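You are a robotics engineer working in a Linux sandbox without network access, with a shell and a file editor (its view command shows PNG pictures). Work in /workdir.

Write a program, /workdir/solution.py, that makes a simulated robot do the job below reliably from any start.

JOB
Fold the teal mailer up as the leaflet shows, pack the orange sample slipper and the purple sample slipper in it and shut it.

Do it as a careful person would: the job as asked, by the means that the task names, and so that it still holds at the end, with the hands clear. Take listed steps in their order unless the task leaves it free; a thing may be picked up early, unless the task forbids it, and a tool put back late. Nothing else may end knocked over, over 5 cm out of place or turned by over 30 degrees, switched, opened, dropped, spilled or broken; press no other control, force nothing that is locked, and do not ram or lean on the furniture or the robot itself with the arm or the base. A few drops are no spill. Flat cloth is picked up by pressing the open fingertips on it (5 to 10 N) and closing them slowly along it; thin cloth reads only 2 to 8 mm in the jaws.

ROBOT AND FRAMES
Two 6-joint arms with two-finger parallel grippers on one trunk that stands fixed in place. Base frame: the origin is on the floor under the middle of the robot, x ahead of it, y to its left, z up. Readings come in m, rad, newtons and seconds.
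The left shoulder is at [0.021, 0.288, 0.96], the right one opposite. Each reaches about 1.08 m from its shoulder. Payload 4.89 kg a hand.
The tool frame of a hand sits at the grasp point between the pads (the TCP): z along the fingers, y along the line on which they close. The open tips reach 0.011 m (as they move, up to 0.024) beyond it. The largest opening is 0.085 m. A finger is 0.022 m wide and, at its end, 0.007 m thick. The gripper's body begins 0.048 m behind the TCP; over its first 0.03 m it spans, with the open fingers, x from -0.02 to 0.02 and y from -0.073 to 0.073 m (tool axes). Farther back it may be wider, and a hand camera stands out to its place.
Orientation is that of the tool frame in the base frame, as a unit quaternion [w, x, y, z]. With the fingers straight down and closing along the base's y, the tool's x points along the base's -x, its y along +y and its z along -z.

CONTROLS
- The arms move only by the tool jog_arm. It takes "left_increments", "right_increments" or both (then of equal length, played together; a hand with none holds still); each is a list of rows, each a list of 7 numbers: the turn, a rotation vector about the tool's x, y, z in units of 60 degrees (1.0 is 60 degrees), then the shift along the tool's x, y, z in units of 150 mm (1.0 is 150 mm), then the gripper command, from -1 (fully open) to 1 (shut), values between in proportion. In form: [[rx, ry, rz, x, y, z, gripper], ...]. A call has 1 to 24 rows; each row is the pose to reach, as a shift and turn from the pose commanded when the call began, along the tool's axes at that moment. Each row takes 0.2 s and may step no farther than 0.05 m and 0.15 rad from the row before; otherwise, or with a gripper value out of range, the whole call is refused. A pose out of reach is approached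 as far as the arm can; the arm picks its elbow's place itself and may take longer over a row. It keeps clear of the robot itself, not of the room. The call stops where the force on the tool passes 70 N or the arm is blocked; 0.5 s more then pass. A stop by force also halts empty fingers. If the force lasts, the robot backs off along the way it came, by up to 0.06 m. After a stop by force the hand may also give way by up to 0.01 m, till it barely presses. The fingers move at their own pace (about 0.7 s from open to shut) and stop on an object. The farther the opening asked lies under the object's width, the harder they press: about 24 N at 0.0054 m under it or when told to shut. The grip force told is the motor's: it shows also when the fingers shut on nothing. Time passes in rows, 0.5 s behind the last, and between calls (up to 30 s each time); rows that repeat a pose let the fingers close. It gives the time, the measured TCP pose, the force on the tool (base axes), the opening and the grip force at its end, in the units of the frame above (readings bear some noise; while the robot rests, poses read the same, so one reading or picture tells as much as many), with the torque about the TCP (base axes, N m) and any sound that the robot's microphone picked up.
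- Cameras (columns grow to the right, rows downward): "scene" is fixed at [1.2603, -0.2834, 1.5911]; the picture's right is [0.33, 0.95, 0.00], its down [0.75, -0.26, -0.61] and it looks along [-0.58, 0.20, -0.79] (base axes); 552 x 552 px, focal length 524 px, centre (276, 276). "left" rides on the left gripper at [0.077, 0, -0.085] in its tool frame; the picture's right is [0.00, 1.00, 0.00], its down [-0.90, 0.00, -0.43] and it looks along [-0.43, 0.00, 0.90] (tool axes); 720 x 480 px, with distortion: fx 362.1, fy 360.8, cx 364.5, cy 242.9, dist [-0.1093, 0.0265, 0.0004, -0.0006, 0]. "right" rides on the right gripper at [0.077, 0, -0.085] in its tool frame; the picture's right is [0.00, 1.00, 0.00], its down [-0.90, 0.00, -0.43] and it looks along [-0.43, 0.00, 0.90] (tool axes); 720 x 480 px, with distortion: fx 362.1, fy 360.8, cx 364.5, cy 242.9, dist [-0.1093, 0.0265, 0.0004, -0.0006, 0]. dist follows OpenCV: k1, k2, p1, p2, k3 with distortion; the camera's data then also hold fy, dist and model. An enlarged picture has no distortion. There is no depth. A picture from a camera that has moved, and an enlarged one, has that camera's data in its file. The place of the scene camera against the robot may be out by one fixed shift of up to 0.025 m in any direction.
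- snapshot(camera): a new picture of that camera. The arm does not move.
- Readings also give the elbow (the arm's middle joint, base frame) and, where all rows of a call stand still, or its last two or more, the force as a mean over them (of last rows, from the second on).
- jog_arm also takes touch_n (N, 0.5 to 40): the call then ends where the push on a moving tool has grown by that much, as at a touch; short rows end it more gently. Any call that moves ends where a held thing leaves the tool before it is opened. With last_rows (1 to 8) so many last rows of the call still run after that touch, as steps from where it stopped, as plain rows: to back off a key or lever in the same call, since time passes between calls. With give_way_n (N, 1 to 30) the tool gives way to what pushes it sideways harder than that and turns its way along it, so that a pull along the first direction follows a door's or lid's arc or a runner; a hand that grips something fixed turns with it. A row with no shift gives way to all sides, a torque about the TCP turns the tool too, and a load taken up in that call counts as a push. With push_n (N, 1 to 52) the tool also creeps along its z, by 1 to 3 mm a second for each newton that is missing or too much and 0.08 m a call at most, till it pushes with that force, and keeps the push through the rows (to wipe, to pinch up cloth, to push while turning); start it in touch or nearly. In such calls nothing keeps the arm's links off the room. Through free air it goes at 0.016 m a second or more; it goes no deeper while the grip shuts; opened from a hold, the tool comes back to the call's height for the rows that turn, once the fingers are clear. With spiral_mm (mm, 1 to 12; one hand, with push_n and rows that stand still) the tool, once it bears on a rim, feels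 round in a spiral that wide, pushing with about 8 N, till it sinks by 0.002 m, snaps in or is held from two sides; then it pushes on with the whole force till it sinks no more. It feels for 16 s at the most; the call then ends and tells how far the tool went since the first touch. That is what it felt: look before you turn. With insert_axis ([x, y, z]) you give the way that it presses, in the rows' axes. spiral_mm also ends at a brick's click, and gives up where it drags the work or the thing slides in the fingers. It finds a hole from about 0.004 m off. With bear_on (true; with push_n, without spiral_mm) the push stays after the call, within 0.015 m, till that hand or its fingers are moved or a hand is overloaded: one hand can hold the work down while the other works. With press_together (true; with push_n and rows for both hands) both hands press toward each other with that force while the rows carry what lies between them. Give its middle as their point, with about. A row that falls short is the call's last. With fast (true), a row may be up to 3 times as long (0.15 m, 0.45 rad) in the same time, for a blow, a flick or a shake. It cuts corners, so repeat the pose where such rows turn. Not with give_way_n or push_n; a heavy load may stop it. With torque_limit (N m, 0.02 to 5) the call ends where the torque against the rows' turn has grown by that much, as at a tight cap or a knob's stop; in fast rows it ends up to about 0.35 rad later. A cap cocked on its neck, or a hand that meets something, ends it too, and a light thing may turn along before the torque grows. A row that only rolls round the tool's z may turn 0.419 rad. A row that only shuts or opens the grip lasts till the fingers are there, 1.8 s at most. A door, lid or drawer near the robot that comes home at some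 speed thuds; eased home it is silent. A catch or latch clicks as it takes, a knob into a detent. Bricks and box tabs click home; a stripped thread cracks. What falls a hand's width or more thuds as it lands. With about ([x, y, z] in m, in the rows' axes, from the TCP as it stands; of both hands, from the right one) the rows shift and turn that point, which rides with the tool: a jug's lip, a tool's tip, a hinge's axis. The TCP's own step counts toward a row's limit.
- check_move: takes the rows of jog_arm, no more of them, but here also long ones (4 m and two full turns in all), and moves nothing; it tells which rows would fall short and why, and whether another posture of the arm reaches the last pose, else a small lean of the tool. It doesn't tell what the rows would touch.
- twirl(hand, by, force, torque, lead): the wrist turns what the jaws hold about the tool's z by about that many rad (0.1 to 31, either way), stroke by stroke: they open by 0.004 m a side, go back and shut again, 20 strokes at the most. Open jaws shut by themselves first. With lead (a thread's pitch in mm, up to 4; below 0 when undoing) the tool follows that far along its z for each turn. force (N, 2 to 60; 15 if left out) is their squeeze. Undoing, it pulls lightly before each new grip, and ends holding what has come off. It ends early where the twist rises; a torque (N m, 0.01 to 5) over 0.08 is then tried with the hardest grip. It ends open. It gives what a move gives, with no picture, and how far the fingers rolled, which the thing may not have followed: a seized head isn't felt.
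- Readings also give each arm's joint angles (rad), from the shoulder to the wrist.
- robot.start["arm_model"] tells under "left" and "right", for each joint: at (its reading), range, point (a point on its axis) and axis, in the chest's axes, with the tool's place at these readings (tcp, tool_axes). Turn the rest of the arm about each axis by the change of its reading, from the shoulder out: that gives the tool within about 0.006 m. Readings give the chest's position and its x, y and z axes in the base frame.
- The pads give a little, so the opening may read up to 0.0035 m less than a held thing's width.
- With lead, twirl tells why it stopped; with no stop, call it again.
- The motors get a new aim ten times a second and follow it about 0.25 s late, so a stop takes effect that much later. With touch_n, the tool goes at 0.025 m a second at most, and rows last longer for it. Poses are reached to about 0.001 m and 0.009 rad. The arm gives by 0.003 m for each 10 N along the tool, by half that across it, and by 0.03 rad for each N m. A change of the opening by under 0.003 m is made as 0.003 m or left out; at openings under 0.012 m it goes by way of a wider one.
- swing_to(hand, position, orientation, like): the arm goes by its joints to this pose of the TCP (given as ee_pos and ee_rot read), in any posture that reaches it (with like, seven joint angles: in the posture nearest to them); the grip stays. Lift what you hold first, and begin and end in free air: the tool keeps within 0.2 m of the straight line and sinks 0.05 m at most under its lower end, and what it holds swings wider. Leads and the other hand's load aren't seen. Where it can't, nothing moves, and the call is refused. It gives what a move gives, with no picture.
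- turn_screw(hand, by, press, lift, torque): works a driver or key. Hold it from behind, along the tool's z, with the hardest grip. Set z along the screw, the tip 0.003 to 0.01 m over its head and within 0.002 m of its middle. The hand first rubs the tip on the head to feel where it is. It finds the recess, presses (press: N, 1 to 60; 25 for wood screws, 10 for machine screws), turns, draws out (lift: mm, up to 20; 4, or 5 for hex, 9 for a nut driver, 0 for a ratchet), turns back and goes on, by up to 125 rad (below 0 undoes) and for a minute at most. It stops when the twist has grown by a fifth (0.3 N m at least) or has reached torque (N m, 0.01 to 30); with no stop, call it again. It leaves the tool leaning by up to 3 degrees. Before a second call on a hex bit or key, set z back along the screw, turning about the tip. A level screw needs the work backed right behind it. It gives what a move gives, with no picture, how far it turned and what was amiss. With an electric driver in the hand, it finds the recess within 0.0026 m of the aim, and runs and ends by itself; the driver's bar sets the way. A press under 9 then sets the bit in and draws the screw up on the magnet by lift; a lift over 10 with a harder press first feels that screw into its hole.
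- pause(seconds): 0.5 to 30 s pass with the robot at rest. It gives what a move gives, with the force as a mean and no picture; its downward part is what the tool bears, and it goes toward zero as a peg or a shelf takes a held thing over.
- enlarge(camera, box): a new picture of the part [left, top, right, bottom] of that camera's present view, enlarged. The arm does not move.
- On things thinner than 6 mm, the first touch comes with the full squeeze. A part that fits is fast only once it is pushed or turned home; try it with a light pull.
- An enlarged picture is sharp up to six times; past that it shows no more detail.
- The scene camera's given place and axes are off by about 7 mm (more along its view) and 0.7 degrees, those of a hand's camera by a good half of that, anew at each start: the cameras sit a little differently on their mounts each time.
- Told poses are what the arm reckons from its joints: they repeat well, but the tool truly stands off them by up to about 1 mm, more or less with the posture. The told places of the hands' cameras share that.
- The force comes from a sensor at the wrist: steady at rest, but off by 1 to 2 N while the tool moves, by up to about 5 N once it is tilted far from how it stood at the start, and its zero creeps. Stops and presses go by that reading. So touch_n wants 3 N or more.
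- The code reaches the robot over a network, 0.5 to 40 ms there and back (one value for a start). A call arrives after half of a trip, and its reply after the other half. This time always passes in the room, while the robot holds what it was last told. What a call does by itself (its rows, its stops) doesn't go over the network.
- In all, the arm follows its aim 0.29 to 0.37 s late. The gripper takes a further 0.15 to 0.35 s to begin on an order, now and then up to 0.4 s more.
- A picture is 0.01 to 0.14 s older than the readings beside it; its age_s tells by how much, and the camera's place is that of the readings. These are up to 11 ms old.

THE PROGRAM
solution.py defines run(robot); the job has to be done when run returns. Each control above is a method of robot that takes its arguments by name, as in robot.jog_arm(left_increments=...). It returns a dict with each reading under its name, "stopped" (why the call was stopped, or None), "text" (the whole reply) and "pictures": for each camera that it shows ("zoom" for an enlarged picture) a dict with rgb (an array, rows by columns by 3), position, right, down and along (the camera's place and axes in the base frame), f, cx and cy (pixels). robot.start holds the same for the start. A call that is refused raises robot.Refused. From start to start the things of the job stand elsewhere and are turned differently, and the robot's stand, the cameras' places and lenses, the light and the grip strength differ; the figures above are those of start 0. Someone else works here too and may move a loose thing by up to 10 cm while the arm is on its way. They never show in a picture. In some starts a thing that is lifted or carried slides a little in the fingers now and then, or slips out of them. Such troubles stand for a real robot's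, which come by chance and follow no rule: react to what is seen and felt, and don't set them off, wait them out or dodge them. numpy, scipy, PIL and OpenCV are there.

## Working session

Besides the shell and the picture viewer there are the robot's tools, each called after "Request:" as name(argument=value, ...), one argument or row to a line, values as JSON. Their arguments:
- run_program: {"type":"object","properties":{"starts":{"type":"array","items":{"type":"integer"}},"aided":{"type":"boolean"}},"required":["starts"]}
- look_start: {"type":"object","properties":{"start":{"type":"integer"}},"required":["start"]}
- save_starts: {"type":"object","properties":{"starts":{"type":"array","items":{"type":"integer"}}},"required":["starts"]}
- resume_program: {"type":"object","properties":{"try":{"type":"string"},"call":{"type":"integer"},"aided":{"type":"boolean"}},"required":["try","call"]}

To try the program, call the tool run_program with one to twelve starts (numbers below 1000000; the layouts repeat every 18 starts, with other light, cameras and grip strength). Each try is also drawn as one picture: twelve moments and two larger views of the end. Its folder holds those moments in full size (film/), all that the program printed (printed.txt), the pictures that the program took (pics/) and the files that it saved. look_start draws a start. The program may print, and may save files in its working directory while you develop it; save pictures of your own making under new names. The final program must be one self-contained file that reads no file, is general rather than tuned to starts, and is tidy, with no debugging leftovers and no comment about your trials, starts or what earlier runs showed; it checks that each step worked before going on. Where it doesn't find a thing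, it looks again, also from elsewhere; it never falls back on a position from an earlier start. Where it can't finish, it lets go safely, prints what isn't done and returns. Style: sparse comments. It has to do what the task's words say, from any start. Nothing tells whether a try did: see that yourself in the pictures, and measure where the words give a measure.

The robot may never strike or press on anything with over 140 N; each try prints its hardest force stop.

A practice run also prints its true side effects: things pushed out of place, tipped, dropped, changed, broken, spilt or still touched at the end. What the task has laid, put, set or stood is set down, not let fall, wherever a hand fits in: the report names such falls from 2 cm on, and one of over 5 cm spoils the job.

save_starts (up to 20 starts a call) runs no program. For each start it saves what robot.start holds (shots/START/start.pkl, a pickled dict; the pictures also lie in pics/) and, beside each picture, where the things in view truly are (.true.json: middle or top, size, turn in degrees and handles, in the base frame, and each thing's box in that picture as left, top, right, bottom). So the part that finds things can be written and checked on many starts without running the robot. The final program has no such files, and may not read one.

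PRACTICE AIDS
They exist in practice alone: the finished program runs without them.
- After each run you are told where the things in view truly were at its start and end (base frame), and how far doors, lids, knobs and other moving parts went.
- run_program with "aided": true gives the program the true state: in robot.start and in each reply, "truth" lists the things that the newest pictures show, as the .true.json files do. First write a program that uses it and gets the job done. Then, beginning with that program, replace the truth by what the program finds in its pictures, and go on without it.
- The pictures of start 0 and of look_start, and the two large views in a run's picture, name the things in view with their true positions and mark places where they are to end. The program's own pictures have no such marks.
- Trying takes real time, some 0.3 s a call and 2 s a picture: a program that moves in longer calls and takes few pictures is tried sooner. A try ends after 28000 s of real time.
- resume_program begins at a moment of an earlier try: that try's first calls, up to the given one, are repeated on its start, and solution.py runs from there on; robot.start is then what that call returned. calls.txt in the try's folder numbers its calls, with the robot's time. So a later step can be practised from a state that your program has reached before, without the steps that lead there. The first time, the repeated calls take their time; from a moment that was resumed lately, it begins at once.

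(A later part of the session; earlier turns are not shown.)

```bash
cd /workdir; cat $(ls -d runs/* | tail -1)/log.txt
```

```text
located [697.5  17.7] -4.7
#1 t=3 move L[-0.3 40.  10.6] f[-0.3 -0.3 -0.3] w85 R[-144.2 -182.4  325.6] f[ 0.  -0.6 -0.1] w85  | box [0.4 0.3 1. ] yaw -5.0 tilt 0 
#2 t=5 hold L[-0.1 40.   2. ] f[-10.8   3.8  31.8] w86 R[-145.  -182.5  326.2] f[ 0.3 -0.5 -0.3] w85  | box [0.4 0.3 1. ] yaw -5.0 tilt 0 
#3 t=8 drag L[ 5.1 43.1  0.2] f[ 7.5  2.8 23.9] w88 R[  99.7 -200.5  325.8] f[ 0.4 -0.1 -0.1] w85  | box [46.7 14.1  1. ] yaw -14.0 tilt 0 
#4 t=11 unhold L[-0.4 40.  60. ] f[-0.4  0.1 -0.7] w85 R[  99.9 -200.2  325.6] f[ 0.5 -0.4 -0.4] w85  | box [42.4 11.3  2. ] yaw -14.0 tilt 0 
#5 snap scene  | box [42.4 11.3  2. ] yaw -14.0 tilt 0
located [648.   38.2] -13.8
#6 t=14 move L[15.1  0.6 12.5] f[ 1.6  0.4 -0.3] w0 R[ -60.6 -210.9  325.6] f[ 0.  -0.1 -0.6] w85  | box [ 0.  -0.2  2. ] yaw -14.0 tilt 0 
#7 t=16 hold L[15.1  0.7  2.9] f[-9.9 -0.6 41.4] w0 R[ -61.6 -211.2  326.1] f[ 0.1 -0.1 -0.5] w85  | box [ 0.  -0.2  1. ] yaw -14.0 tilt 0 
#8 t=21 move L[15.3  0.8  2.9] f[-9.6 -0.5 41.4] w0 R[  25.6 -149.2    8.5] f[0.3 0.2 0. ] w0  | box [ 0.  -0.2  1. ] yaw -14.0 tilt 0 
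#9 t=23 bite L[15.3  0.7  2.8] f[-11.    7.3  41.8] w0 R[  25.4 -142.8   -0.4] f[ -0.7 -19.8   3.3] w0  | box [ 0.  -0.2  1. ] yaw -14.0 tilt 0 
#10 t=28 lift L[15.7  1.1  2.7] f[-9.5  7.4 41.2] w0 R[  26.  -118.9   50.7] f[ -0.9 -12.4   7.8] w0 F=51 | box [1. 0. 1.] yaw -14.0 tilt 0 
#11 t=29 let go L[15.8  1.2  2.6] f[-10.5   7.4  42. ] w0 R[  24.9 -156.6   47.8] f[ 0.4 -0.2  0. ] w0 F=22 | box [1. 0. 1.] yaw -14.0 tilt 0 
#12 t=34 push L[15.9  1.1  2.6] f[-9.4  7.2 41.5] w0 R[ 25.7 -52.7  45.2] f[ 1.1 -3.5  1.2] w0 F=118 | box [1. 0. 1.] yaw -14.0 tilt 0 
#13 t=36 unhold L[14.7 -2.6 27.5] f[ 1.1 -0.3 -1.1] w0 R[ 25.6 -52.   43.2] f[-0.2 -0.9  0. ] w0 F=66 | box [-0.2 47.1  2. ] yaw -12.0 tilt 0 
#14 t=37  L[14.4 87.7 87.5] f[ 1.4 -0.7 -0.9] w0 R[ 25.8 -52.4  43.2] f[-0.3 -1.3  0. ] w0 F=66 | box [-0.2 47.1  2. ] yaw -12.0 tilt 0 
#15 t=40 over L[14.5 87.3 87.2] f[ 1.3 -0.8 -1.1] w0 R[ 26.2 -28.9  17.8] f[ 0.1 -2.8  5.3] w0 F=62 | box [ 2.3 66.2  2. ] yaw -10.0 tilt 0 
#16 t=44 back L[14.6 87.3 87.2] f[ 1.3 -0.8 -1.1] w0 R[ 24.9 -67.8  79.2] f[-0.4 -0.2 -0.1] w0 F=59 | box [ 2.3 66.2  2. ] yaw -10.0 tilt 0 
#17 zoom scene F=59 | box [ 2.3 66.2  2. ] yaw -10.0 tilt 0
```

```bash
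cd /workdir; cat dev/lib0.py; cat dev/steps.py; cat solution.py; ls runs
```

```text
import numpy as np, json, time
from scipy.spatial.transform import Rotation as Rot
np.set_printoptions(precision=1, suppress=True, linewidth=200)
LOG=open('log.txt','a')
def log(*a):
    print(*a,file=LOG); LOG.flush()
def unit(v):
    v=np.asarray(v,float); return v/np.linalg.norm(v)
def pose(p,R):
    T=np.eye(4); T[:3,:3]=R; T[:3,3]=p; return T
def rz(a): return Rot.from_euler('z',a,degrees=True).as_matrix()
def rx(a): return Rot.from_euler('x',a,degrees=True).as_matrix()
def ry(a): return Rot.from_euler('y',a,degrees=True).as_matrix()
def tip_len(w):
    y=37-(85.4-w)/2
    return 11+np.sqrt(57.5**2-y*y)-44
def measured(r,h):
    q=r[h+'_ee_rot']
    return pose(np.array(r[h+'_ee_pos'])*1000,Rot.from_quat([q[1],q[2],q[3],q[0]]).as_matrix())
def axes(z,cam):
    z=unit(z); x=np.asarray(cam,float); x=unit(x-z*(x@z))
    return np.c_[x,np.cross(z,x),z]
SHORT={'front wall':'F','back wall':'B','left front ear':'lfe','right front ear':'rfe','left back ear':'lbe','right back ear':'rbe','left outer wall':'lO','left wall top':'lT','left inner wall':'lI','right outer wall':'rO','right wall top':'rT','right inner wall':'rI','lid':'Lid','tuck flap':'Tk','left lid wing':'lW','right lid wing':'rW'}
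class Bot:
    def __init__(s,robot):
        s.robot=robot; s.r=robot.start; s.n=0
        s.cmd={h:measured(s.r,h) for h in ('left','right')}
        s.w={h:min(85,s.r[h+'_width']*1000) for h in s.cmd}
        s.B=np.eye(4); s.T={}; s.note(s.r)
    def note(s,r):
        s.fresh={t['name']:t for t in r.get('truth',[])}
        s.T.update(s.fresh)
    def true_box(s):
        m=s.T['teal mailer']; a=m['yaw']
        return pose([m['centre'][0]*1000,m['centre'][1]*1000,740],rz(a))
    def tip(s,h):
        T=np.linalg.inv(s.B)@measured(s.r,h)
        return T[:3,3]+T[:3,2]*tip_len(s.r[h+'_width']*1000)
    def force(s,h):
        return s.B[:3,:3].T@np.array(s.r.get(h+'_mean force',s.r[h+'_ft_force']))
    def angles(s):
        o=' '.join(f"{v}={s.fresh['teal mailer '+k]['now']:.0f}" for k,v in SHORT.items() if 'teal mailer '+k in s.fresh and abs(s.fresh['teal mailer '+k]['now'])>0.5)
        m=s.fresh.get('teal mailer')
        if m:
            c=np.linalg.inv(s.B)@np.r_[np.array(m['centre'])*1000,1]
            o+=f" | box {c[:3]} yaw {m['yaw']} tilt {m['tilt']}"
        return o
    def show(s,tag=''):
        r=s.r
        snd=[f'{k}:{v}' for k,v in r.items() if 'sound' in k or 'heard' in k]
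        log(f"#{s.n} t={r['t']:.0f} {tag} L{s.tip('left')} f{s.force('left')} w{r['left_width']*1000:.0f} R{s.tip('right')} f{s.force('right')} w{r['right_width']*1000:.0f} {s.angles()}", ("STOP "+r["stopped"][8:70]) if r["stopped"] else "", *snd)
    def call(s,name,**k):
        r=getattr(s.robot,name)(**k); s.n+=1; s.note(r)
        if 'left_ee_pos' in r: s.r=r
        return r
    def snap(s,c='scene'):
        r=s.call('snapshot',camera=c); log(f'#{s.n} snap {c}',s.angles()); return r['pictures'][c]
    def zoom(s,p,half,c='scene',pic=None):
        pic=pic or s.robot.start['pictures'].get(c) or s.snap(c)
        d=(s.B@np.r_[p,1])[:3]/1000-pic['position']; z=d@pic['along']
        u=pic['cx']+pic['f']*(d@pic['right'])/z; v=pic['cy']+pic['f']*(d@pic['down'])/z; e=half/1000*pic['f']/z
        H,W=pic['rgb'].shape[:2]
        u=np.clip(u,e,W-e); v=np.clip(v,e,H-e)
        r=s.call('enlarge',camera=c,box=[int(u-e),int(v-e),int(u+e),int(v+e)]); log(f'#{s.n} zoom {c}',s.angles()); return r['pictures']['zoom']
    def P(s,tip,R,w):
        """TCP pose in the base frame from fingertip point and axes in the box frame"""
        return (s.B@pose(np.asarray(tip,float)-R[:,2]*tip_len(w),R),w)
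    def go(s,left=None,right=None,step=40,turn=0.13,tag='',hold=0,**k):
        ways={h:([v] if isinstance(v,tuple) else list(v)) for h,v in (('left',left),('right',right)) if v is not None}
        n=max(map(len,ways.values()))
        for h in ways: ways[h]=[(s.cmd[h],s.w[h])]+ways[h]+[ways[h][-1]]*(n-len(ways[h]))
        rows={h:[] for h in ways}
        for i in range(n):
            m=1; rv={}
            for h,W in ways.items():
                A,B=W[i][0],W[i+1][0]
                rv[h]=Rot.from_matrix(A[:3,:3].T@B[:3,:3]).as_rotvec()
                m=max(m,int(np.ceil(np.linalg.norm(B[:3,3]-A[:3,3])/step)),int(np.ceil(np.linalg.norm(rv[h])/turn)))
            for h,W in ways.items():
                (A,wa),(B,wb)=W[i],W[i+1]
                for j in range(1,m+1):
                    f=j/m
                    rows[h].append((pose(A[:3,3]*(1-f)+B[:3,3]*f,A[:3,:3]@Rot.from_rotvec(rv[h]*f).as_matrix()),wa*(1-f)+wb*f))
        for h in rows: rows[h]+=[rows[h][-1]]*hold
        N=len(next(iter(rows.values())))
        for a in range(0,N,24):
            args={}
            for h in rows:
                C=np.linalg.inv(s.cmd[h]); L=[]
                for T,w in rows[h][a:a+24]:
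                    D=C@T
                    L.append([float(x) for x in np.r_[Rot.from_matrix(D[:3,:3]).as_rotvec()/(np.pi/3),D[:3,3]/150,np.clip(1-2*w/85,-1,1)]])
                args[h+'_increments']=L
            r=s.call('jog_arm',**args,**k)
            for h in rows:
                s.cmd[h],s.w[h]=rows[h][a:a+24][-1]
                if r['stopped'] or 'push_n' in k: s.cmd[h]=measured(r,h)
            s.show(tag)
            extra=[l for l in r['text'].split('\n') if not any(l.startswith(p) for p in ("stopped in","stops so far","t:",'left_','right_','chest','left joints allow','right joints allow'))]
            if extra: log('    ',extra)
            if r['stopped']: break
        return r
    def err(s,h):
        D=np.linalg.inv(s.cmd[h])@measured(s.r,h)
        return s.B[:3,:3].T@s.cmd[h][:3,:3]@D[:3,3], np.degrees(Rot.from_matrix(D[:3,:3]).as_rotvec())
from lib0 import *
ARM={'left':np.array([60,420.]),'right':np.array([60,-420.])}
OTHER={'left':'right','right':'left'}
D0=axes([0,0,-1],[1,0,0])
def sd(a): return np.sin(np.radians(a))
def cd(a): return np.cos(np.radians(a))
def az(a): return np.array([cd(a),sd(a),0.])
UP=np.array([0,0,1.])
def hand(cam,lean=0,to=0):
    """camera side at azimuth cam, body leaning toward azimuth to"""
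    return Rot.from_rotvec(np.radians(lean)*az(to+90)).as_matrix()@rz(cam)@D0
def split(R):
    up=-R[:,2]; ax=np.cross(UP,up); n=np.linalg.norm(ax)
    v=ax/n*np.arctan2(n,up[2]) if n>1e-9 else np.zeros(3)
    x=Rot.from_rotvec(-v).as_matrix()@R[:,0]
    return v,np.degrees(np.arctan2(x[1],x[0]))
class Job(Bot):
    def locate(s):
        A=[];C=[]
        for n,p in (('',(0,0)),(' front wall',(0,-67.6)),(' back wall',(0,67.6)),(' left outer wall',(-100.5,0)),(' right outer wall',(100.5,0))):
            t=s.fresh.get('teal mailer'+n)
            if t: A.append(p); C.append(np.array(t['pivot' if n else 'centre'][:2])*1000)
        A=np.array(A,float);C=np.array(C); a=A-A.mean(0); c=C-C.mean(0)
        y=s.fresh['teal mailer']['yaw']
        if len(A)>2:
            y2=np.degrees(np.arctan2((a[:,0]*c[:,1]-a[:,1]*c[:,0]).sum(),(a*c).sum())); y=np.clip(y2,y-0.5,y+0.5)
        R=rz(y); s.B=pose(np.r_[C.mean(0)-R[:2,:2]@A.mean(0),740],R); log('located',s.B[:2,3],round(y,1))
    def now(s,h):
        T=np.linalg.inv(s.B)@s.cmd[h]
        return T[:3,3]+T[:3,2]*tip_len(s.w[h]),T[:3,:3]
    def way(s,h,tip,R,w,z=130,via=()):
        """up, over while turning, and down"""
        p0,R0=s.now(h); tip=np.asarray(tip,float); w0=s.w[h]
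        a=np.r_[p0[:2],max(p0[2],z)]; c=np.r_[tip[:2],max(tip[2],z)]
        Rb=s.B[:3,:3]; (v0,c0),(v1,c1)=split(Rb@R0),split(Rb@R)
        def rel(p,c):
            d=ARM[h]-(s.B@np.r_[p,1])[:2]
            ref=np.degrees(np.arctan2(d[1],d[0]))%360+(12 if h=='left' else -12)
            return ref+(c-ref+180)%360-180
        c0,c1=rel(p0,c0),rel(tip,c1)
        out=[s.P(a,R0,w0)]
        pts=np.array([a,*via,c]); n=max(4,int(abs(c1-c0)/20)+1,3*len(pts)-3)
        for f in np.arange(1,n+1)/n:
            p=[np.interp(f,np.linspace(0,1,len(pts)),pts[:,i]) for i in range(3)]
            out.append(s.P(p,Rb.T@Rot.from_rotvec(v0*(1-f)+v1*f).as_matrix()@rz(c0*(1-f)+c1*f)@D0,w0*(1-f)+w*f))
        return out+[s.P(tip,R,w)]
    def move(s,h,tip,R,w=0,z=130,via=(),tag='move'):
        return s.go(**{h:s.way(h,tip,R,w,z,via)},tag=tag)
    def path(s,h,pts,**k):
        return s.go(**{h:[s.P(*p) for p in pts]},**k)
    def shift(s,h,d,w=None,**k):
        p,R=s.now(h); return s.path(h,[(p+d,R,s.w[h] if w is None else w)],**k)
    def hold(s,h,xy,R,force,z=130,top=3,w=0,via=()):
        z0=top-0.5+11*abs(R[2,0])+(4.4+w/2)*abs(R[2,1])
        s.move(h,[*xy,z0+8],R,w,z,via)
        s.path(h,[([*xy,z0-force/2.4],R,w)],step=6,tag='hold')
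    def unhold(s,h,up=25):
        p,R=s.now(h); s.path(h,[(np.r_[p[:2],s.tip(h)[2]+4],R,s.w[h]),(np.r_[p[:2],s.tip(h)[2]+up],R,s.w[h])],step=12,tag='unhold')
    def away(s,h,tip,R=None,z=130):
        s.move(h,tip,s.now(h)[1] if R is None else R,0,z)
    def drag(s,h,goal,yaw):
        R=hand(180 if h=='left' else 270)
        s.hold(h,(0,40),R,38,w=85)
        a=np.degrees(np.arctan2(s.B[1,0],s.B[0,0])); p,R=s.now(h); B0=s.B; way=[]
        for f in np.linspace(0,1,9)[1:]:
            s.B=pose(B0[:3,3]*(1-f)+np.r_[goal,740]*f,rz(a*(1-f)+yaw*f)); way.append(s.P(p,R,85))
        s.go(**{h:way},step=15,turn=0.06,tag='drag'); s.unhold(h,60)
    def edge_lift(s,h,hinge,out,L,bite,top,sag=0,brace=0):
        o=az(out); R=hand(out); H=np.r_[hinge,0.]
        s.move(h,H+o*(L+17)+UP*8,R)
        g=OTHER[h]; p,Rg=s.now(g)
        s.go(**{h:[s.P(H+o*(L+d)-UP*0.8,R,0) for d in (17,11,11-bite)],g:[s.P(p+o*d,Rg,0) for d in (0,0,brace)]},step=4,hold=1,tag='bite')
        pts=[]
        for a in np.arange(3,top+1,3.):
            r=L-bite*(1-0.4*min(1,max(0,a-20)/25))-sag*min(1,a/20)**2
            pts.append((H+o*(11+r*cd(a)+1.5*sd(a))+UP*(r*sd(a)-0.8),R,0))
        s.path(h,pts,step=15,hold=2,tag='lift')
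        s.shift(h,o*(L*(1-cd(top))+15),step=20,tag='let go')
    def sweep(s,hinge,out,L,lap,angles,lean,cam=None):
        o=az(out); H=np.r_[hinge,1.5]; pts=[]
        for a,l in zip(angles,np.broadcast_to(lean,len(angles))):
            d=o*cd(a)+UP*sd(a); n=o*sd(a)-UP*cd(a)
            c=H+1.5*n+(L*d-lap*(o*sd(l)+UP*cd(l)) if a<90-l else (L-lap)*d)
            pts.append((c+11*(o*cd(l)-UP*sd(l)),hand(out if cam is None else cam,l,out),0))
        return pts
    def front(s,top=160):
        s.hold('left',(15,0),hand(180,30,90),48)
        s.edge_lift('right',(25,-67.6),270,64.7,7.5,54,brace=3)
        pts=s.sweep((25,-67.6),270,64.7,12,np.arange(20,121,5.),20)
        s.path('right',[(pts[0][0]+[0,-10,0],pts[0][1],0)]+pts,step=15,tag='push')
        s.unhold('left'); s.shift('left',[0,90,60])
        A=np.arange(120,top+1,5.); pts=s.sweep((25,-67.6),270,64.7,12,A,20)
        s.path('right',pts,step=15,hold=2,tag='over')
        s.path('right',pts[::-1][1:]+[(pts[0][0]+[0,-15,35],pts[0][1],0)],step=15,hold=2,tag='back')
import sys; sys.path.insert(0,'/workdir/dev')
from steps import *
def run(robot):
    b=Job(robot); b.locate()
    b.drag('left',(610,60),-45); b.snap(); b.locate()
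    b.front(); b.zoom([0,0,50],250)
002_start6
003_start4
004_start4
005_start4
006_start4
007_start4
008_start4
009_start4
010_start4
011_start4
012_start4
```

```bash
cd /workdir; cat dev/vis0.py dev/mont.py; ls shots/4 shots/4/pics; cat shots/4/pics/*scene*.true.json | head -c 5000
```

```text
import numpy as np, json, cv2
def load(p):
    d=json.load(open(p+'.json')); d={k:(np.array(v) if isinstance(v,list) else v) for k,v in d.items()}
    d['rgb']=cv2.imread(p+'.png')[:,:,::-1].copy(); return d
def project(pic,P):
    d=np.asarray(P)/1000-pic['position']; z=d@pic['along']
    x=(d@pic['right'])/z; y=(d@pic['down'])/z
    if 'dist' in pic:
        k1,k2,p1,p2,k3=pic['dist']; r=x*x+y*y; g=1+r*(k1+r*(k2+r*k3))
        x,y=x*g+2*p1*x*y+p2*(r+2*x*x),y*g+p1*(r+2*y*y)+2*p2*x*y
    return np.stack([pic['cx']+pic['f']*x,pic['cy']+pic.get('fy',pic['f'])*y],-1)
def ortho(pic,B,xr,yr,z,s):
    X,Y=np.meshgrid(np.arange(xr[0],xr[1],1/s),np.arange(yr[1],yr[0],-1/s))
    P=np.stack([X,Y,X*0+z],-1)@B[:3,:3].T+B[:3,3]
    uv=(project(pic,P)-0.5).astype(np.float32)
    return cv2.remap(pic['rgb'],uv[...,0],uv[...,1],cv2.INTER_CUBIC)
import sys,glob
from PIL import Image, ImageDraw
# mont.py run [cols] [size] ids...
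run=glob.glob(f'/workdir/runs/{int(sys.argv[1]):03d}_*')[0]
cols=int(sys.argv[2]); size=int(sys.argv[3]); ids=sys.argv[4:]
fs=sorted(glob.glob(run+'/pics/*.png'))
if ids and ids[0]=='film': fs=sorted(glob.glob(run+'/film/*.png'))
elif ids and ids[0].startswith('-'): fs=fs[int(ids[0]):]
elif ids: fs=[f for i in ids for f in fs if int(f.split('/')[-1].split('_')[0])==int(i)]
else: fs=[f for f in fs if not f.split('/')[-1].startswith('000')]
ims=[Image.open(f).convert('RGB') for f in fs]
ims=[im.resize((size,int(size*im.size[1]/im.size[0])),Image.LANCZOS) for im in ims]
h=max(im.size[1] for im in ims)
W=Image.new('RGB',(size*min(cols,len(ims)),h*((len(ims)+cols-1)//cols)))
for k,(f,im) in enumerate(zip(fs,ims)):
    ImageDraw.Draw(im).text((3,3),f.split('/')[-1],fill=(255,255,0))
    W.paste(im,(size*(k%cols),h*(k//cols)))
W.save('/workdir/pics/t.png')
shots/4:
pics
start.pkl

shots/4/pics:
000_left.json
000_left.png
000_left.true.json
000_right.json
000_right.png
000_right.true.json
000_scene.json
000_scene.png
000_scene.true.json
{"time_s": 0.0, "things": [{"name": "teal mailer", "centre": [0.698, 0.018, 0.741], "size": [0.201, 0.135, 0.003], "yaw": -5.0, "tilt": 0, "foot_top_z": [0.74, 0.743], "box": [192, 288, 275, 389]}, {"name": "orange sample slipper", "centre": [0.366, -0.021, 0.761], "size": [0.055, 0.139, 0.041], "yaw": -50.0, "tilt": 0, "foot_top_z": [0.74, 0.781], "box": [160, 200, 211, 235]}, {"name": "teal mailer inside", "top": [0.698, 0.022, 0.743], "size": [0.157, 0.108], "yaw": -5.0}, {"name": "purple sample slipper", "centre": [0.955, 0.184, 0.761], "size": [0.055, 0.139, 0.041], "yaw": -9.0, "tilt": 0, "foot_top_z": [0.74, 0.781], "box": [317, 420, 399, 457]}, {"name": "teal mailer left lid wing", "centre": [0.6, 0.226, 0.741], "handles": [[0.578, 0.242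, 0.741]], "moves": "turns", "axis": [0.08, 1.0, 0.0], "pivot": [0.624, 0.221, 0.741], "now": 0.0, "shut_open": [90.0, 0.0], "box": [290, 260, 347, 288]}, {"name": "teal mailer lid", "centre": [0.713, 0.215, 0.741], "moves": "turns", "axis": [1.0, -0.08, 0.0], "pivot": [0.708, 0.15, 0.741], "now": -0.0, "shut_open": [90.0, 0.0], "box": [289, 278, 375, 366]}, {"name": "teal mailer left back ear", "centre": [0.578, 0.126, 0.741], "handles": [[0.553, 0.124, 0.741]], "moves": "turns", "axis": [0.08, 1.0, 0.0], "pivot": [0.609, 0.126, 0.741], "now": 0.0, "shut_open": [90.0, 0.0], "box": [255, 263, 287, 289]}, {"name": "teal mailer tuck flap", "centre": [0.721, 0.31, 0.741], "handles": [[0.723, 0.331, 0.741]], "moves": "turns", "axis": [1.0, -0.08, 0.0], "pivot": [0.719, 0.281, 0.741], "now": -0.0, "shut_open": [90.0, 0.0], "box": [351, 277, 401, 351]}, {"name": "teal mailer back wall", "centre": [0.706, 0.117, 0.741], "moves": "turns", "axis": [1.0, -0.08, 0.0], "pivot": [0.703, 0.085, 0.741], "now": -0.0, "shut_open": [90.0, 0.0], "box": [258, 285, 309, 375]}, {"name": "mailer leaflet", "centre": [0.656, 0.509, 0.873], "size": [0.42, 0.193, 0.265], "yaw": 12.0, "tilt": 0, "foot_top_z": [0.74, 1.005], "box": [361, 100, 552, 364]}, {"name": "teal mailer left front ear", "centre": [0.562, -0.071, 0.741], "handles": [[0.538, -0.065, 0.741]], "moves": "turns", "axis": [0.08, 1.0, 0.0], "pivot": [0.593, -0.075, 0.741], "now": -0.0, "shut_open": [90.0, 0.0], "box": [162, 276, 191, 305]}, {"name": "teal mailer right lid wing", "centre": [0.827, 0.208, 0.741], "handles": [[0.852, 0.221, 0.741]], "moves": "turns", "axis": [-0.08, -1.0, 0.0], "pivot": [0.802, 0.207, 0.741], "now": 0.0, "shut_open": [90.0, 0.0], "box": [309, 354, 372, 388]}, {"name": "teal mailer left outer wall", "centre":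 [0.565, 0.028, 0.741], "moves": "turns", "axis": [0.08, 1.0, 0.0], "pivot": [0.597, 0.026, 0.741], "now": 0.0, "shut_open": [90.0, 0.0], "box": [190, 264, 258, 298]}, {"name": "teal mailer left wall top", "centre": [0.529, 0.031, 0.741], "moves": "turns", "axis": [0.08, 1.0, 0.0], "pivot": [0.532, 0.031, 0.741], "now": 0.0, "shut_open": [90.0, 0.0], "box": [191, 262, 251, 273]}, {"name": "teal mailer front wall", "centre": [0.69, -0.082, 0.741], "moves": "turns", "axis": [-1.0, 0.08, 0.0], "pivot": [0.692, -0.05, 0.741], "now": 0.0, "shut_open": [90.0, 0.0], "box": [161, 300, 202, 394]}, {"name": "teal mailer left inner wall", "centre": [0.494, 0.034, 0.741], "handles": [[0.47, 0.036, 0.741]], "moves": "turns", "axis": [0.08, 1.0, 0.0], "pivot": [0.526, 0.031, 0.741], "now": 0.0, "shut_open": [90.0, 0.0], "box": [190, 240, 251, 271]}]}
```

View /workdir/start0/pics/000_scene.png

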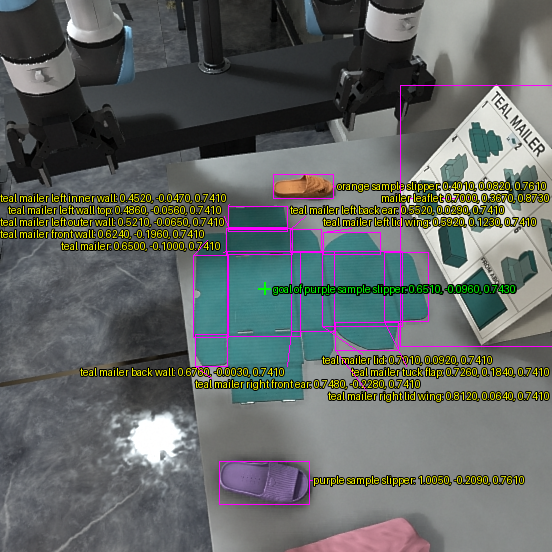

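```bash
cd /workdir; cat runs/012_start4/log.txt | cut -c1-260; ls runs/012_start4 runs/012_start4/pics; ls pics dev
```

```text
located [697.5  17.7] -4.7
#1 t=3 move L[-0.3 40.  10.6] f[-0.3 -0.3 -0.3] w85 R[-144.2 -182.4  325.6] f[ 0.  -0.6 -0.1] w85  | box [0.4 0.3 1. ] yaw -5.0 tilt 0 
#2 t=5 hold L[-0.1 40.   2. ] f[-10.8   3.8  31.8] w86 R[-145.  -182.5  326.2] f[ 0.3 -0.5 -0.3] w85  | box [0.4 0.3 1. ] yaw -5.0 tilt 0 
#3 t=8 drag L[ 5.1 43.1  0.2] f[ 7.5  2.8 23.9] w88 R[  99.7 -200.5  325.8] f[ 0.4 -0.1 -0.1] w85  | box [46.7 14.1  1. ] yaw -14.0 tilt 0 
#4 t=11 unhold L[-0.4 40.  60. ] f[-0.4  0.1 -0.7] w85 R[  99.9 -200.2  325.6] f[ 0.5 -0.4 -0.4] w85  | box [42.4 11.3  2. ] yaw -14.0 tilt 0 
#5 snap scene  | box [42.4 11.3  2. ] yaw -14.0 tilt 0
located [648.   38.2] -13.8
#6 t=14 move L[15.1  0.6 12.5] f[ 1.6  0.4 -0.3] w0 R[ -60.6 -210.9  325.6] f[ 0.  -0.1 -0.6] w85  | box [ 0.  -0.2  2. ] yaw -14.0 tilt 0 
#7 t=16 hold L[15.1  0.7  2.9] f[-9.9 -0.6 41.4] w0 R[ -61.6 -211.2  326.1] f[ 0.1 -0.1 -0.5] w85  | box [ 0.  -0.2  1. ] yaw -14.0 tilt 0 
#8 t=21 move L[15.3  0.8  2.9] f[-9.6 -0.5 41.4] w0 R[  25.6 -149.2    8.5] f[0.3 0.2 0. ] w0  | box [ 0.  -0.2  1. ] yaw -14.0 tilt 0 
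#9 t=23 bite L[15.3  0.7  2.8] f[-11.    7.3  41.8] w0 R[  25.4 -142.8   -0.4] f[ -0.7 -19.8   3.3] w0  | box [ 0.  -0.2  1. ] yaw -14.0 tilt 0 
#10 t=28 lift L[15.7  1.1  2.7] f[-9.5  7.4 41.2] w0 R[  26.  -118.9   50.7] f[ -0.9 -12.4   7.8] w0 F=51 | box [1. 0. 1.] yaw -14.0 tilt 0 
#11 t=29 let go L[15.8  1.2  2.6] f[-10.5   7.4  42. ] w0 R[  24.9 -156.6   47.8] f[ 0.4 -0.2  0. ] w0 F=22 | box [1. 0. 1.] yaw -14.0 tilt 0 
#12 t=34 push L[15.9  1.1  2.6] f[-9.4  7.2 41.5] w0 R[ 25.7 -52.7  45.2] f[ 1.1 -3.5  1.2] w0 F=118 | box [1. 0. 1.] yaw -14.0 tilt 0 
#13 t=36 unhold L[14.7 -2.6 27.5] f[ 1.1 -0.3 -1.1] w0 R[ 25.6 -52.   43.2] f[-0.2 -0.9  0. ] w0 F=66 | box [-0.2 47.1  2. ] yaw -12.0 tilt 0 
#14 t=37  L[14.4 87.7 87.5] f[ 1.4 -0.7 -0.9] w0 R[ 25.8 -52.4  43.2] f[-0.3 -1.3  0. ] w0 F=66 | box [-0.2 47.1  2. ] yaw -12.0 tilt 0 
#15 t=40 over L[14.5 87.3 87.2] f[ 1.3 -0.8 -1.1] w0 R[ 26.2 -28.9  17.8] f[ 0.1 -2.8  5.3] w0 F=62 | box [ 2.3 66.2  2. ] yaw -10.0 tilt 0 
#16 t=44 back L[14.6 87.3 87.2] f[ 1.3 -0.8 -1.1] w0 R[ 24.9 -67.8  79.2] f[-0.4 -0.2 -0.1] w0 F=59 | box [ 2.3 66.2  2. ] yaw -10.0 tilt 0 
#17 zoom scene F=59 | box [ 2.3 66.2  2. ] yaw -10.0 tilt 0
runs/012_start4:
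calls.txt
film
film.png
log.txt
pics
printed.txt
solution.py

runs/012_start4/pics:
000_left.json
000_left.png
000_right.json
000_right.png
000_scene.json
000_scene.png
006_scene.json
006_scene.png
022_zoom.json
022_zoom.png
dev:
__pycache__
lib0.py
mont.py
steps.py
vis0.py

pics:
all0.png
all1.png
t.png
```

```bash
cd /workdir; ls runs/002_start6/pics runs/003_start4/pics; cat runs/002_start6/calls.txt | head -30
```

```text
runs/002_start6/pics:
000_left.json
000_left.png
000_right.json
000_right.png
000_scene.json
000_scene.png
001_zoom.json
001_zoom.png
002_zoom.json
002_zoom.png
003_zoom.json
003_zoom.png
004_zoom.json
004_zoom.png
005_zoom.json
005_zoom.png
006_zoom.json
006_zoom.png
007_zoom.json
007_zoom.png
009_left.json
009_left.png

runs/003_start4/pics:
000_left.json
000_left.png
000_right.json
000_right.png
000_scene.json
000_scene.png
002_left.json
002_left.png
003_zoom.json
003_zoom.png
004_zoom.json
004_zoom.png
005_zoom.json
005_zoom.png
006_zoom.json
006_zoom.png
014_zoom.json
014_zoom.png
025_zoom.json
025_zoom.png
1 0.0 s enlarge
2 0.1 s enlarge
3 0.1 s enlarge
4 0.1 s enlarge
5 0.2 s enlarge
6 0.2 s enlarge
7 0.2 s enlarge
8 2.1 s jog_arm
9 2.1 s snapshot
10 2.1 s check_move
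```

View /workdir/pics/all0.png

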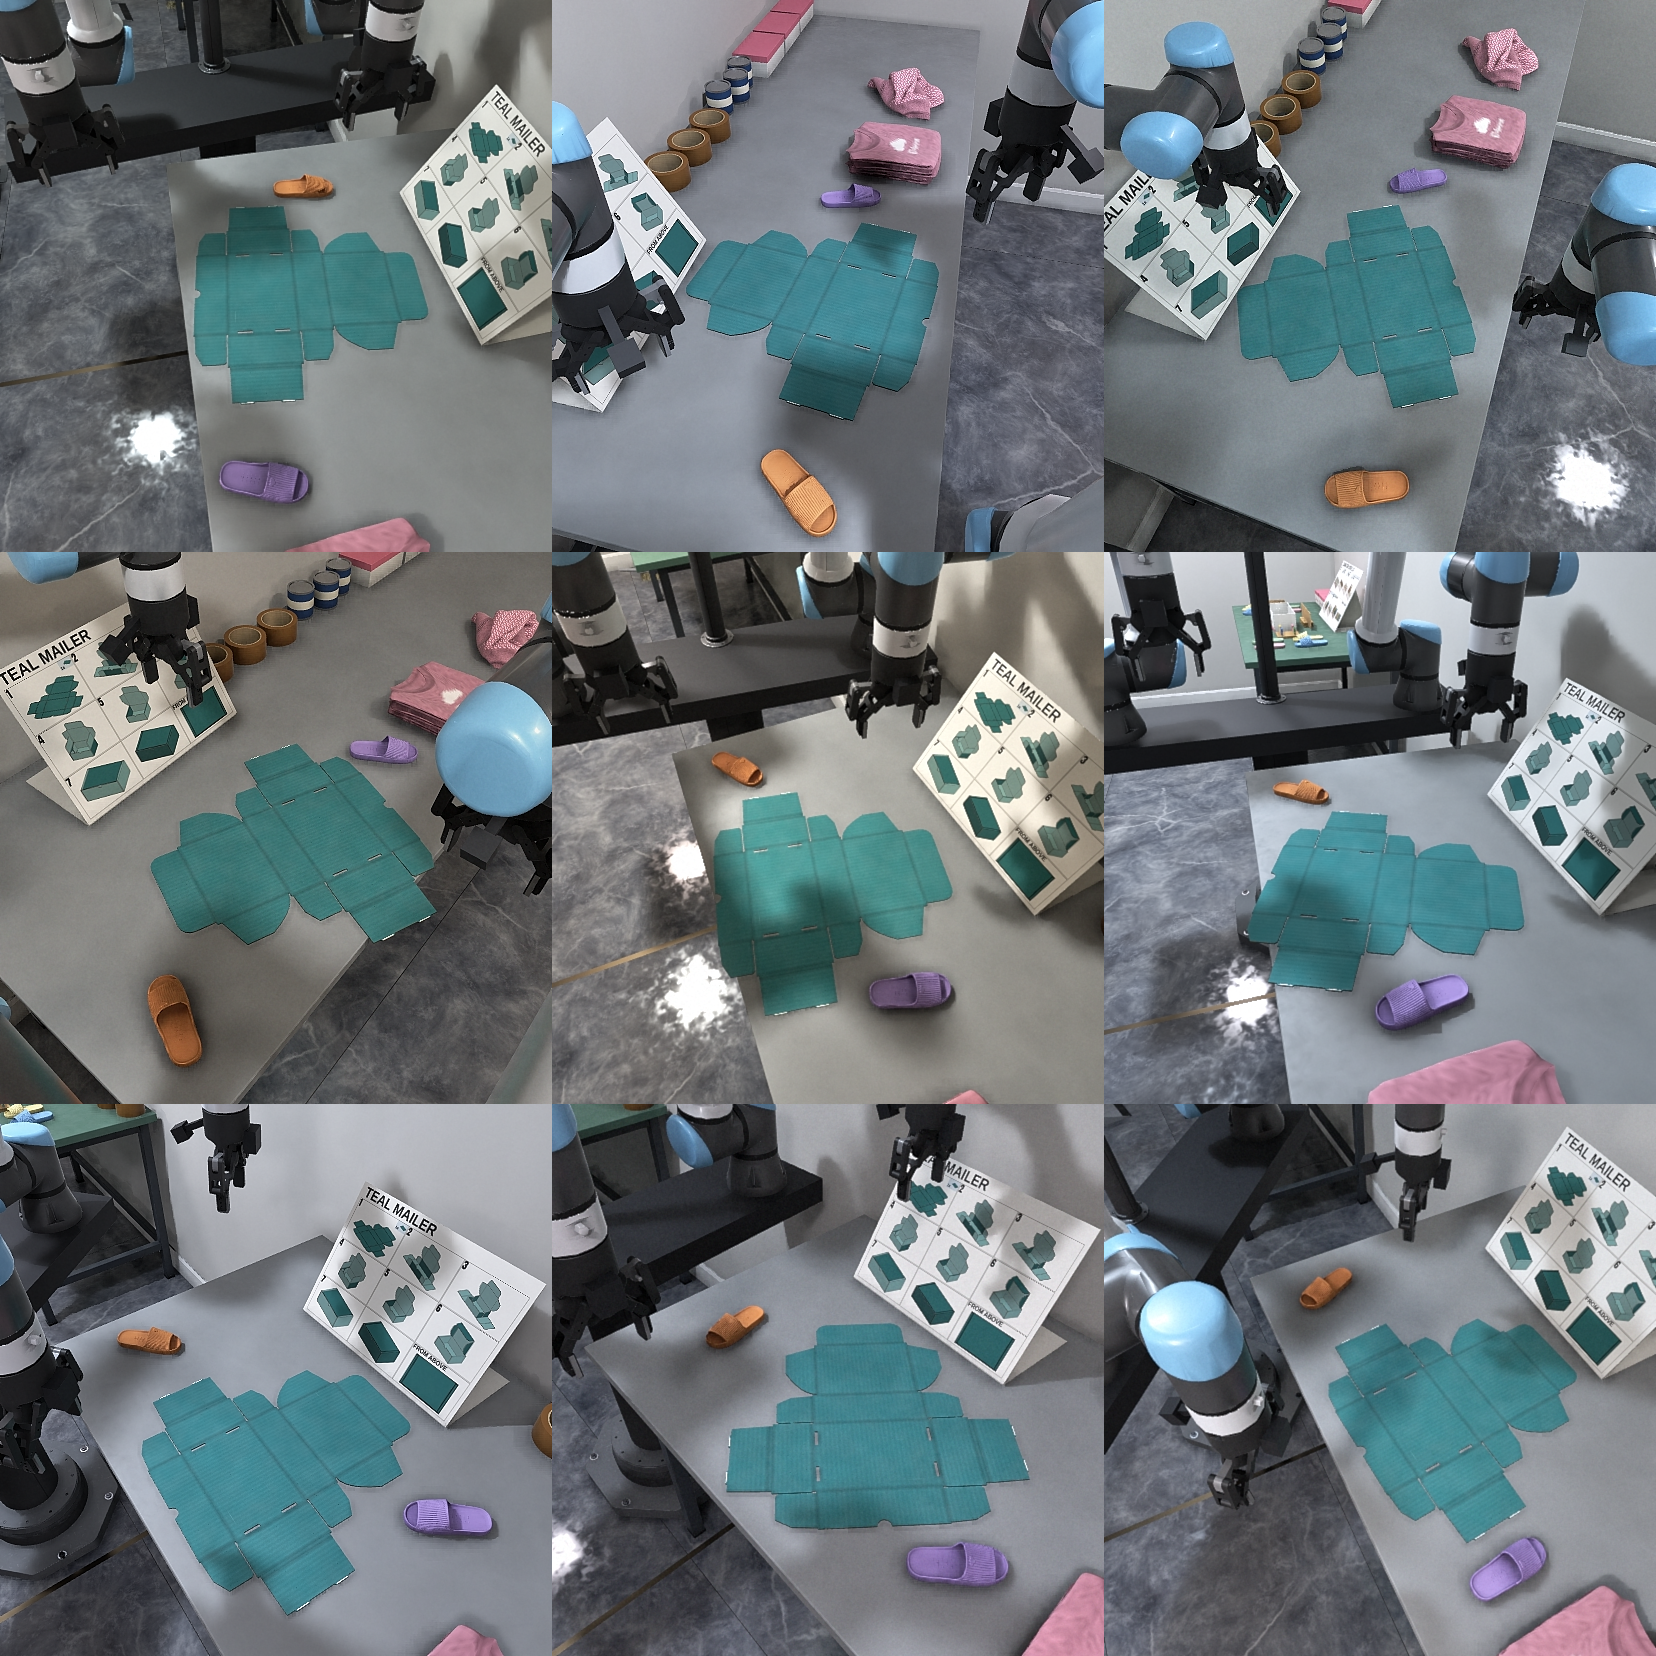

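```bash
cd /workdir; python3 dev/mont.py 2 3 420 1 2 3 4 5 6
```

```text
(no output)
```

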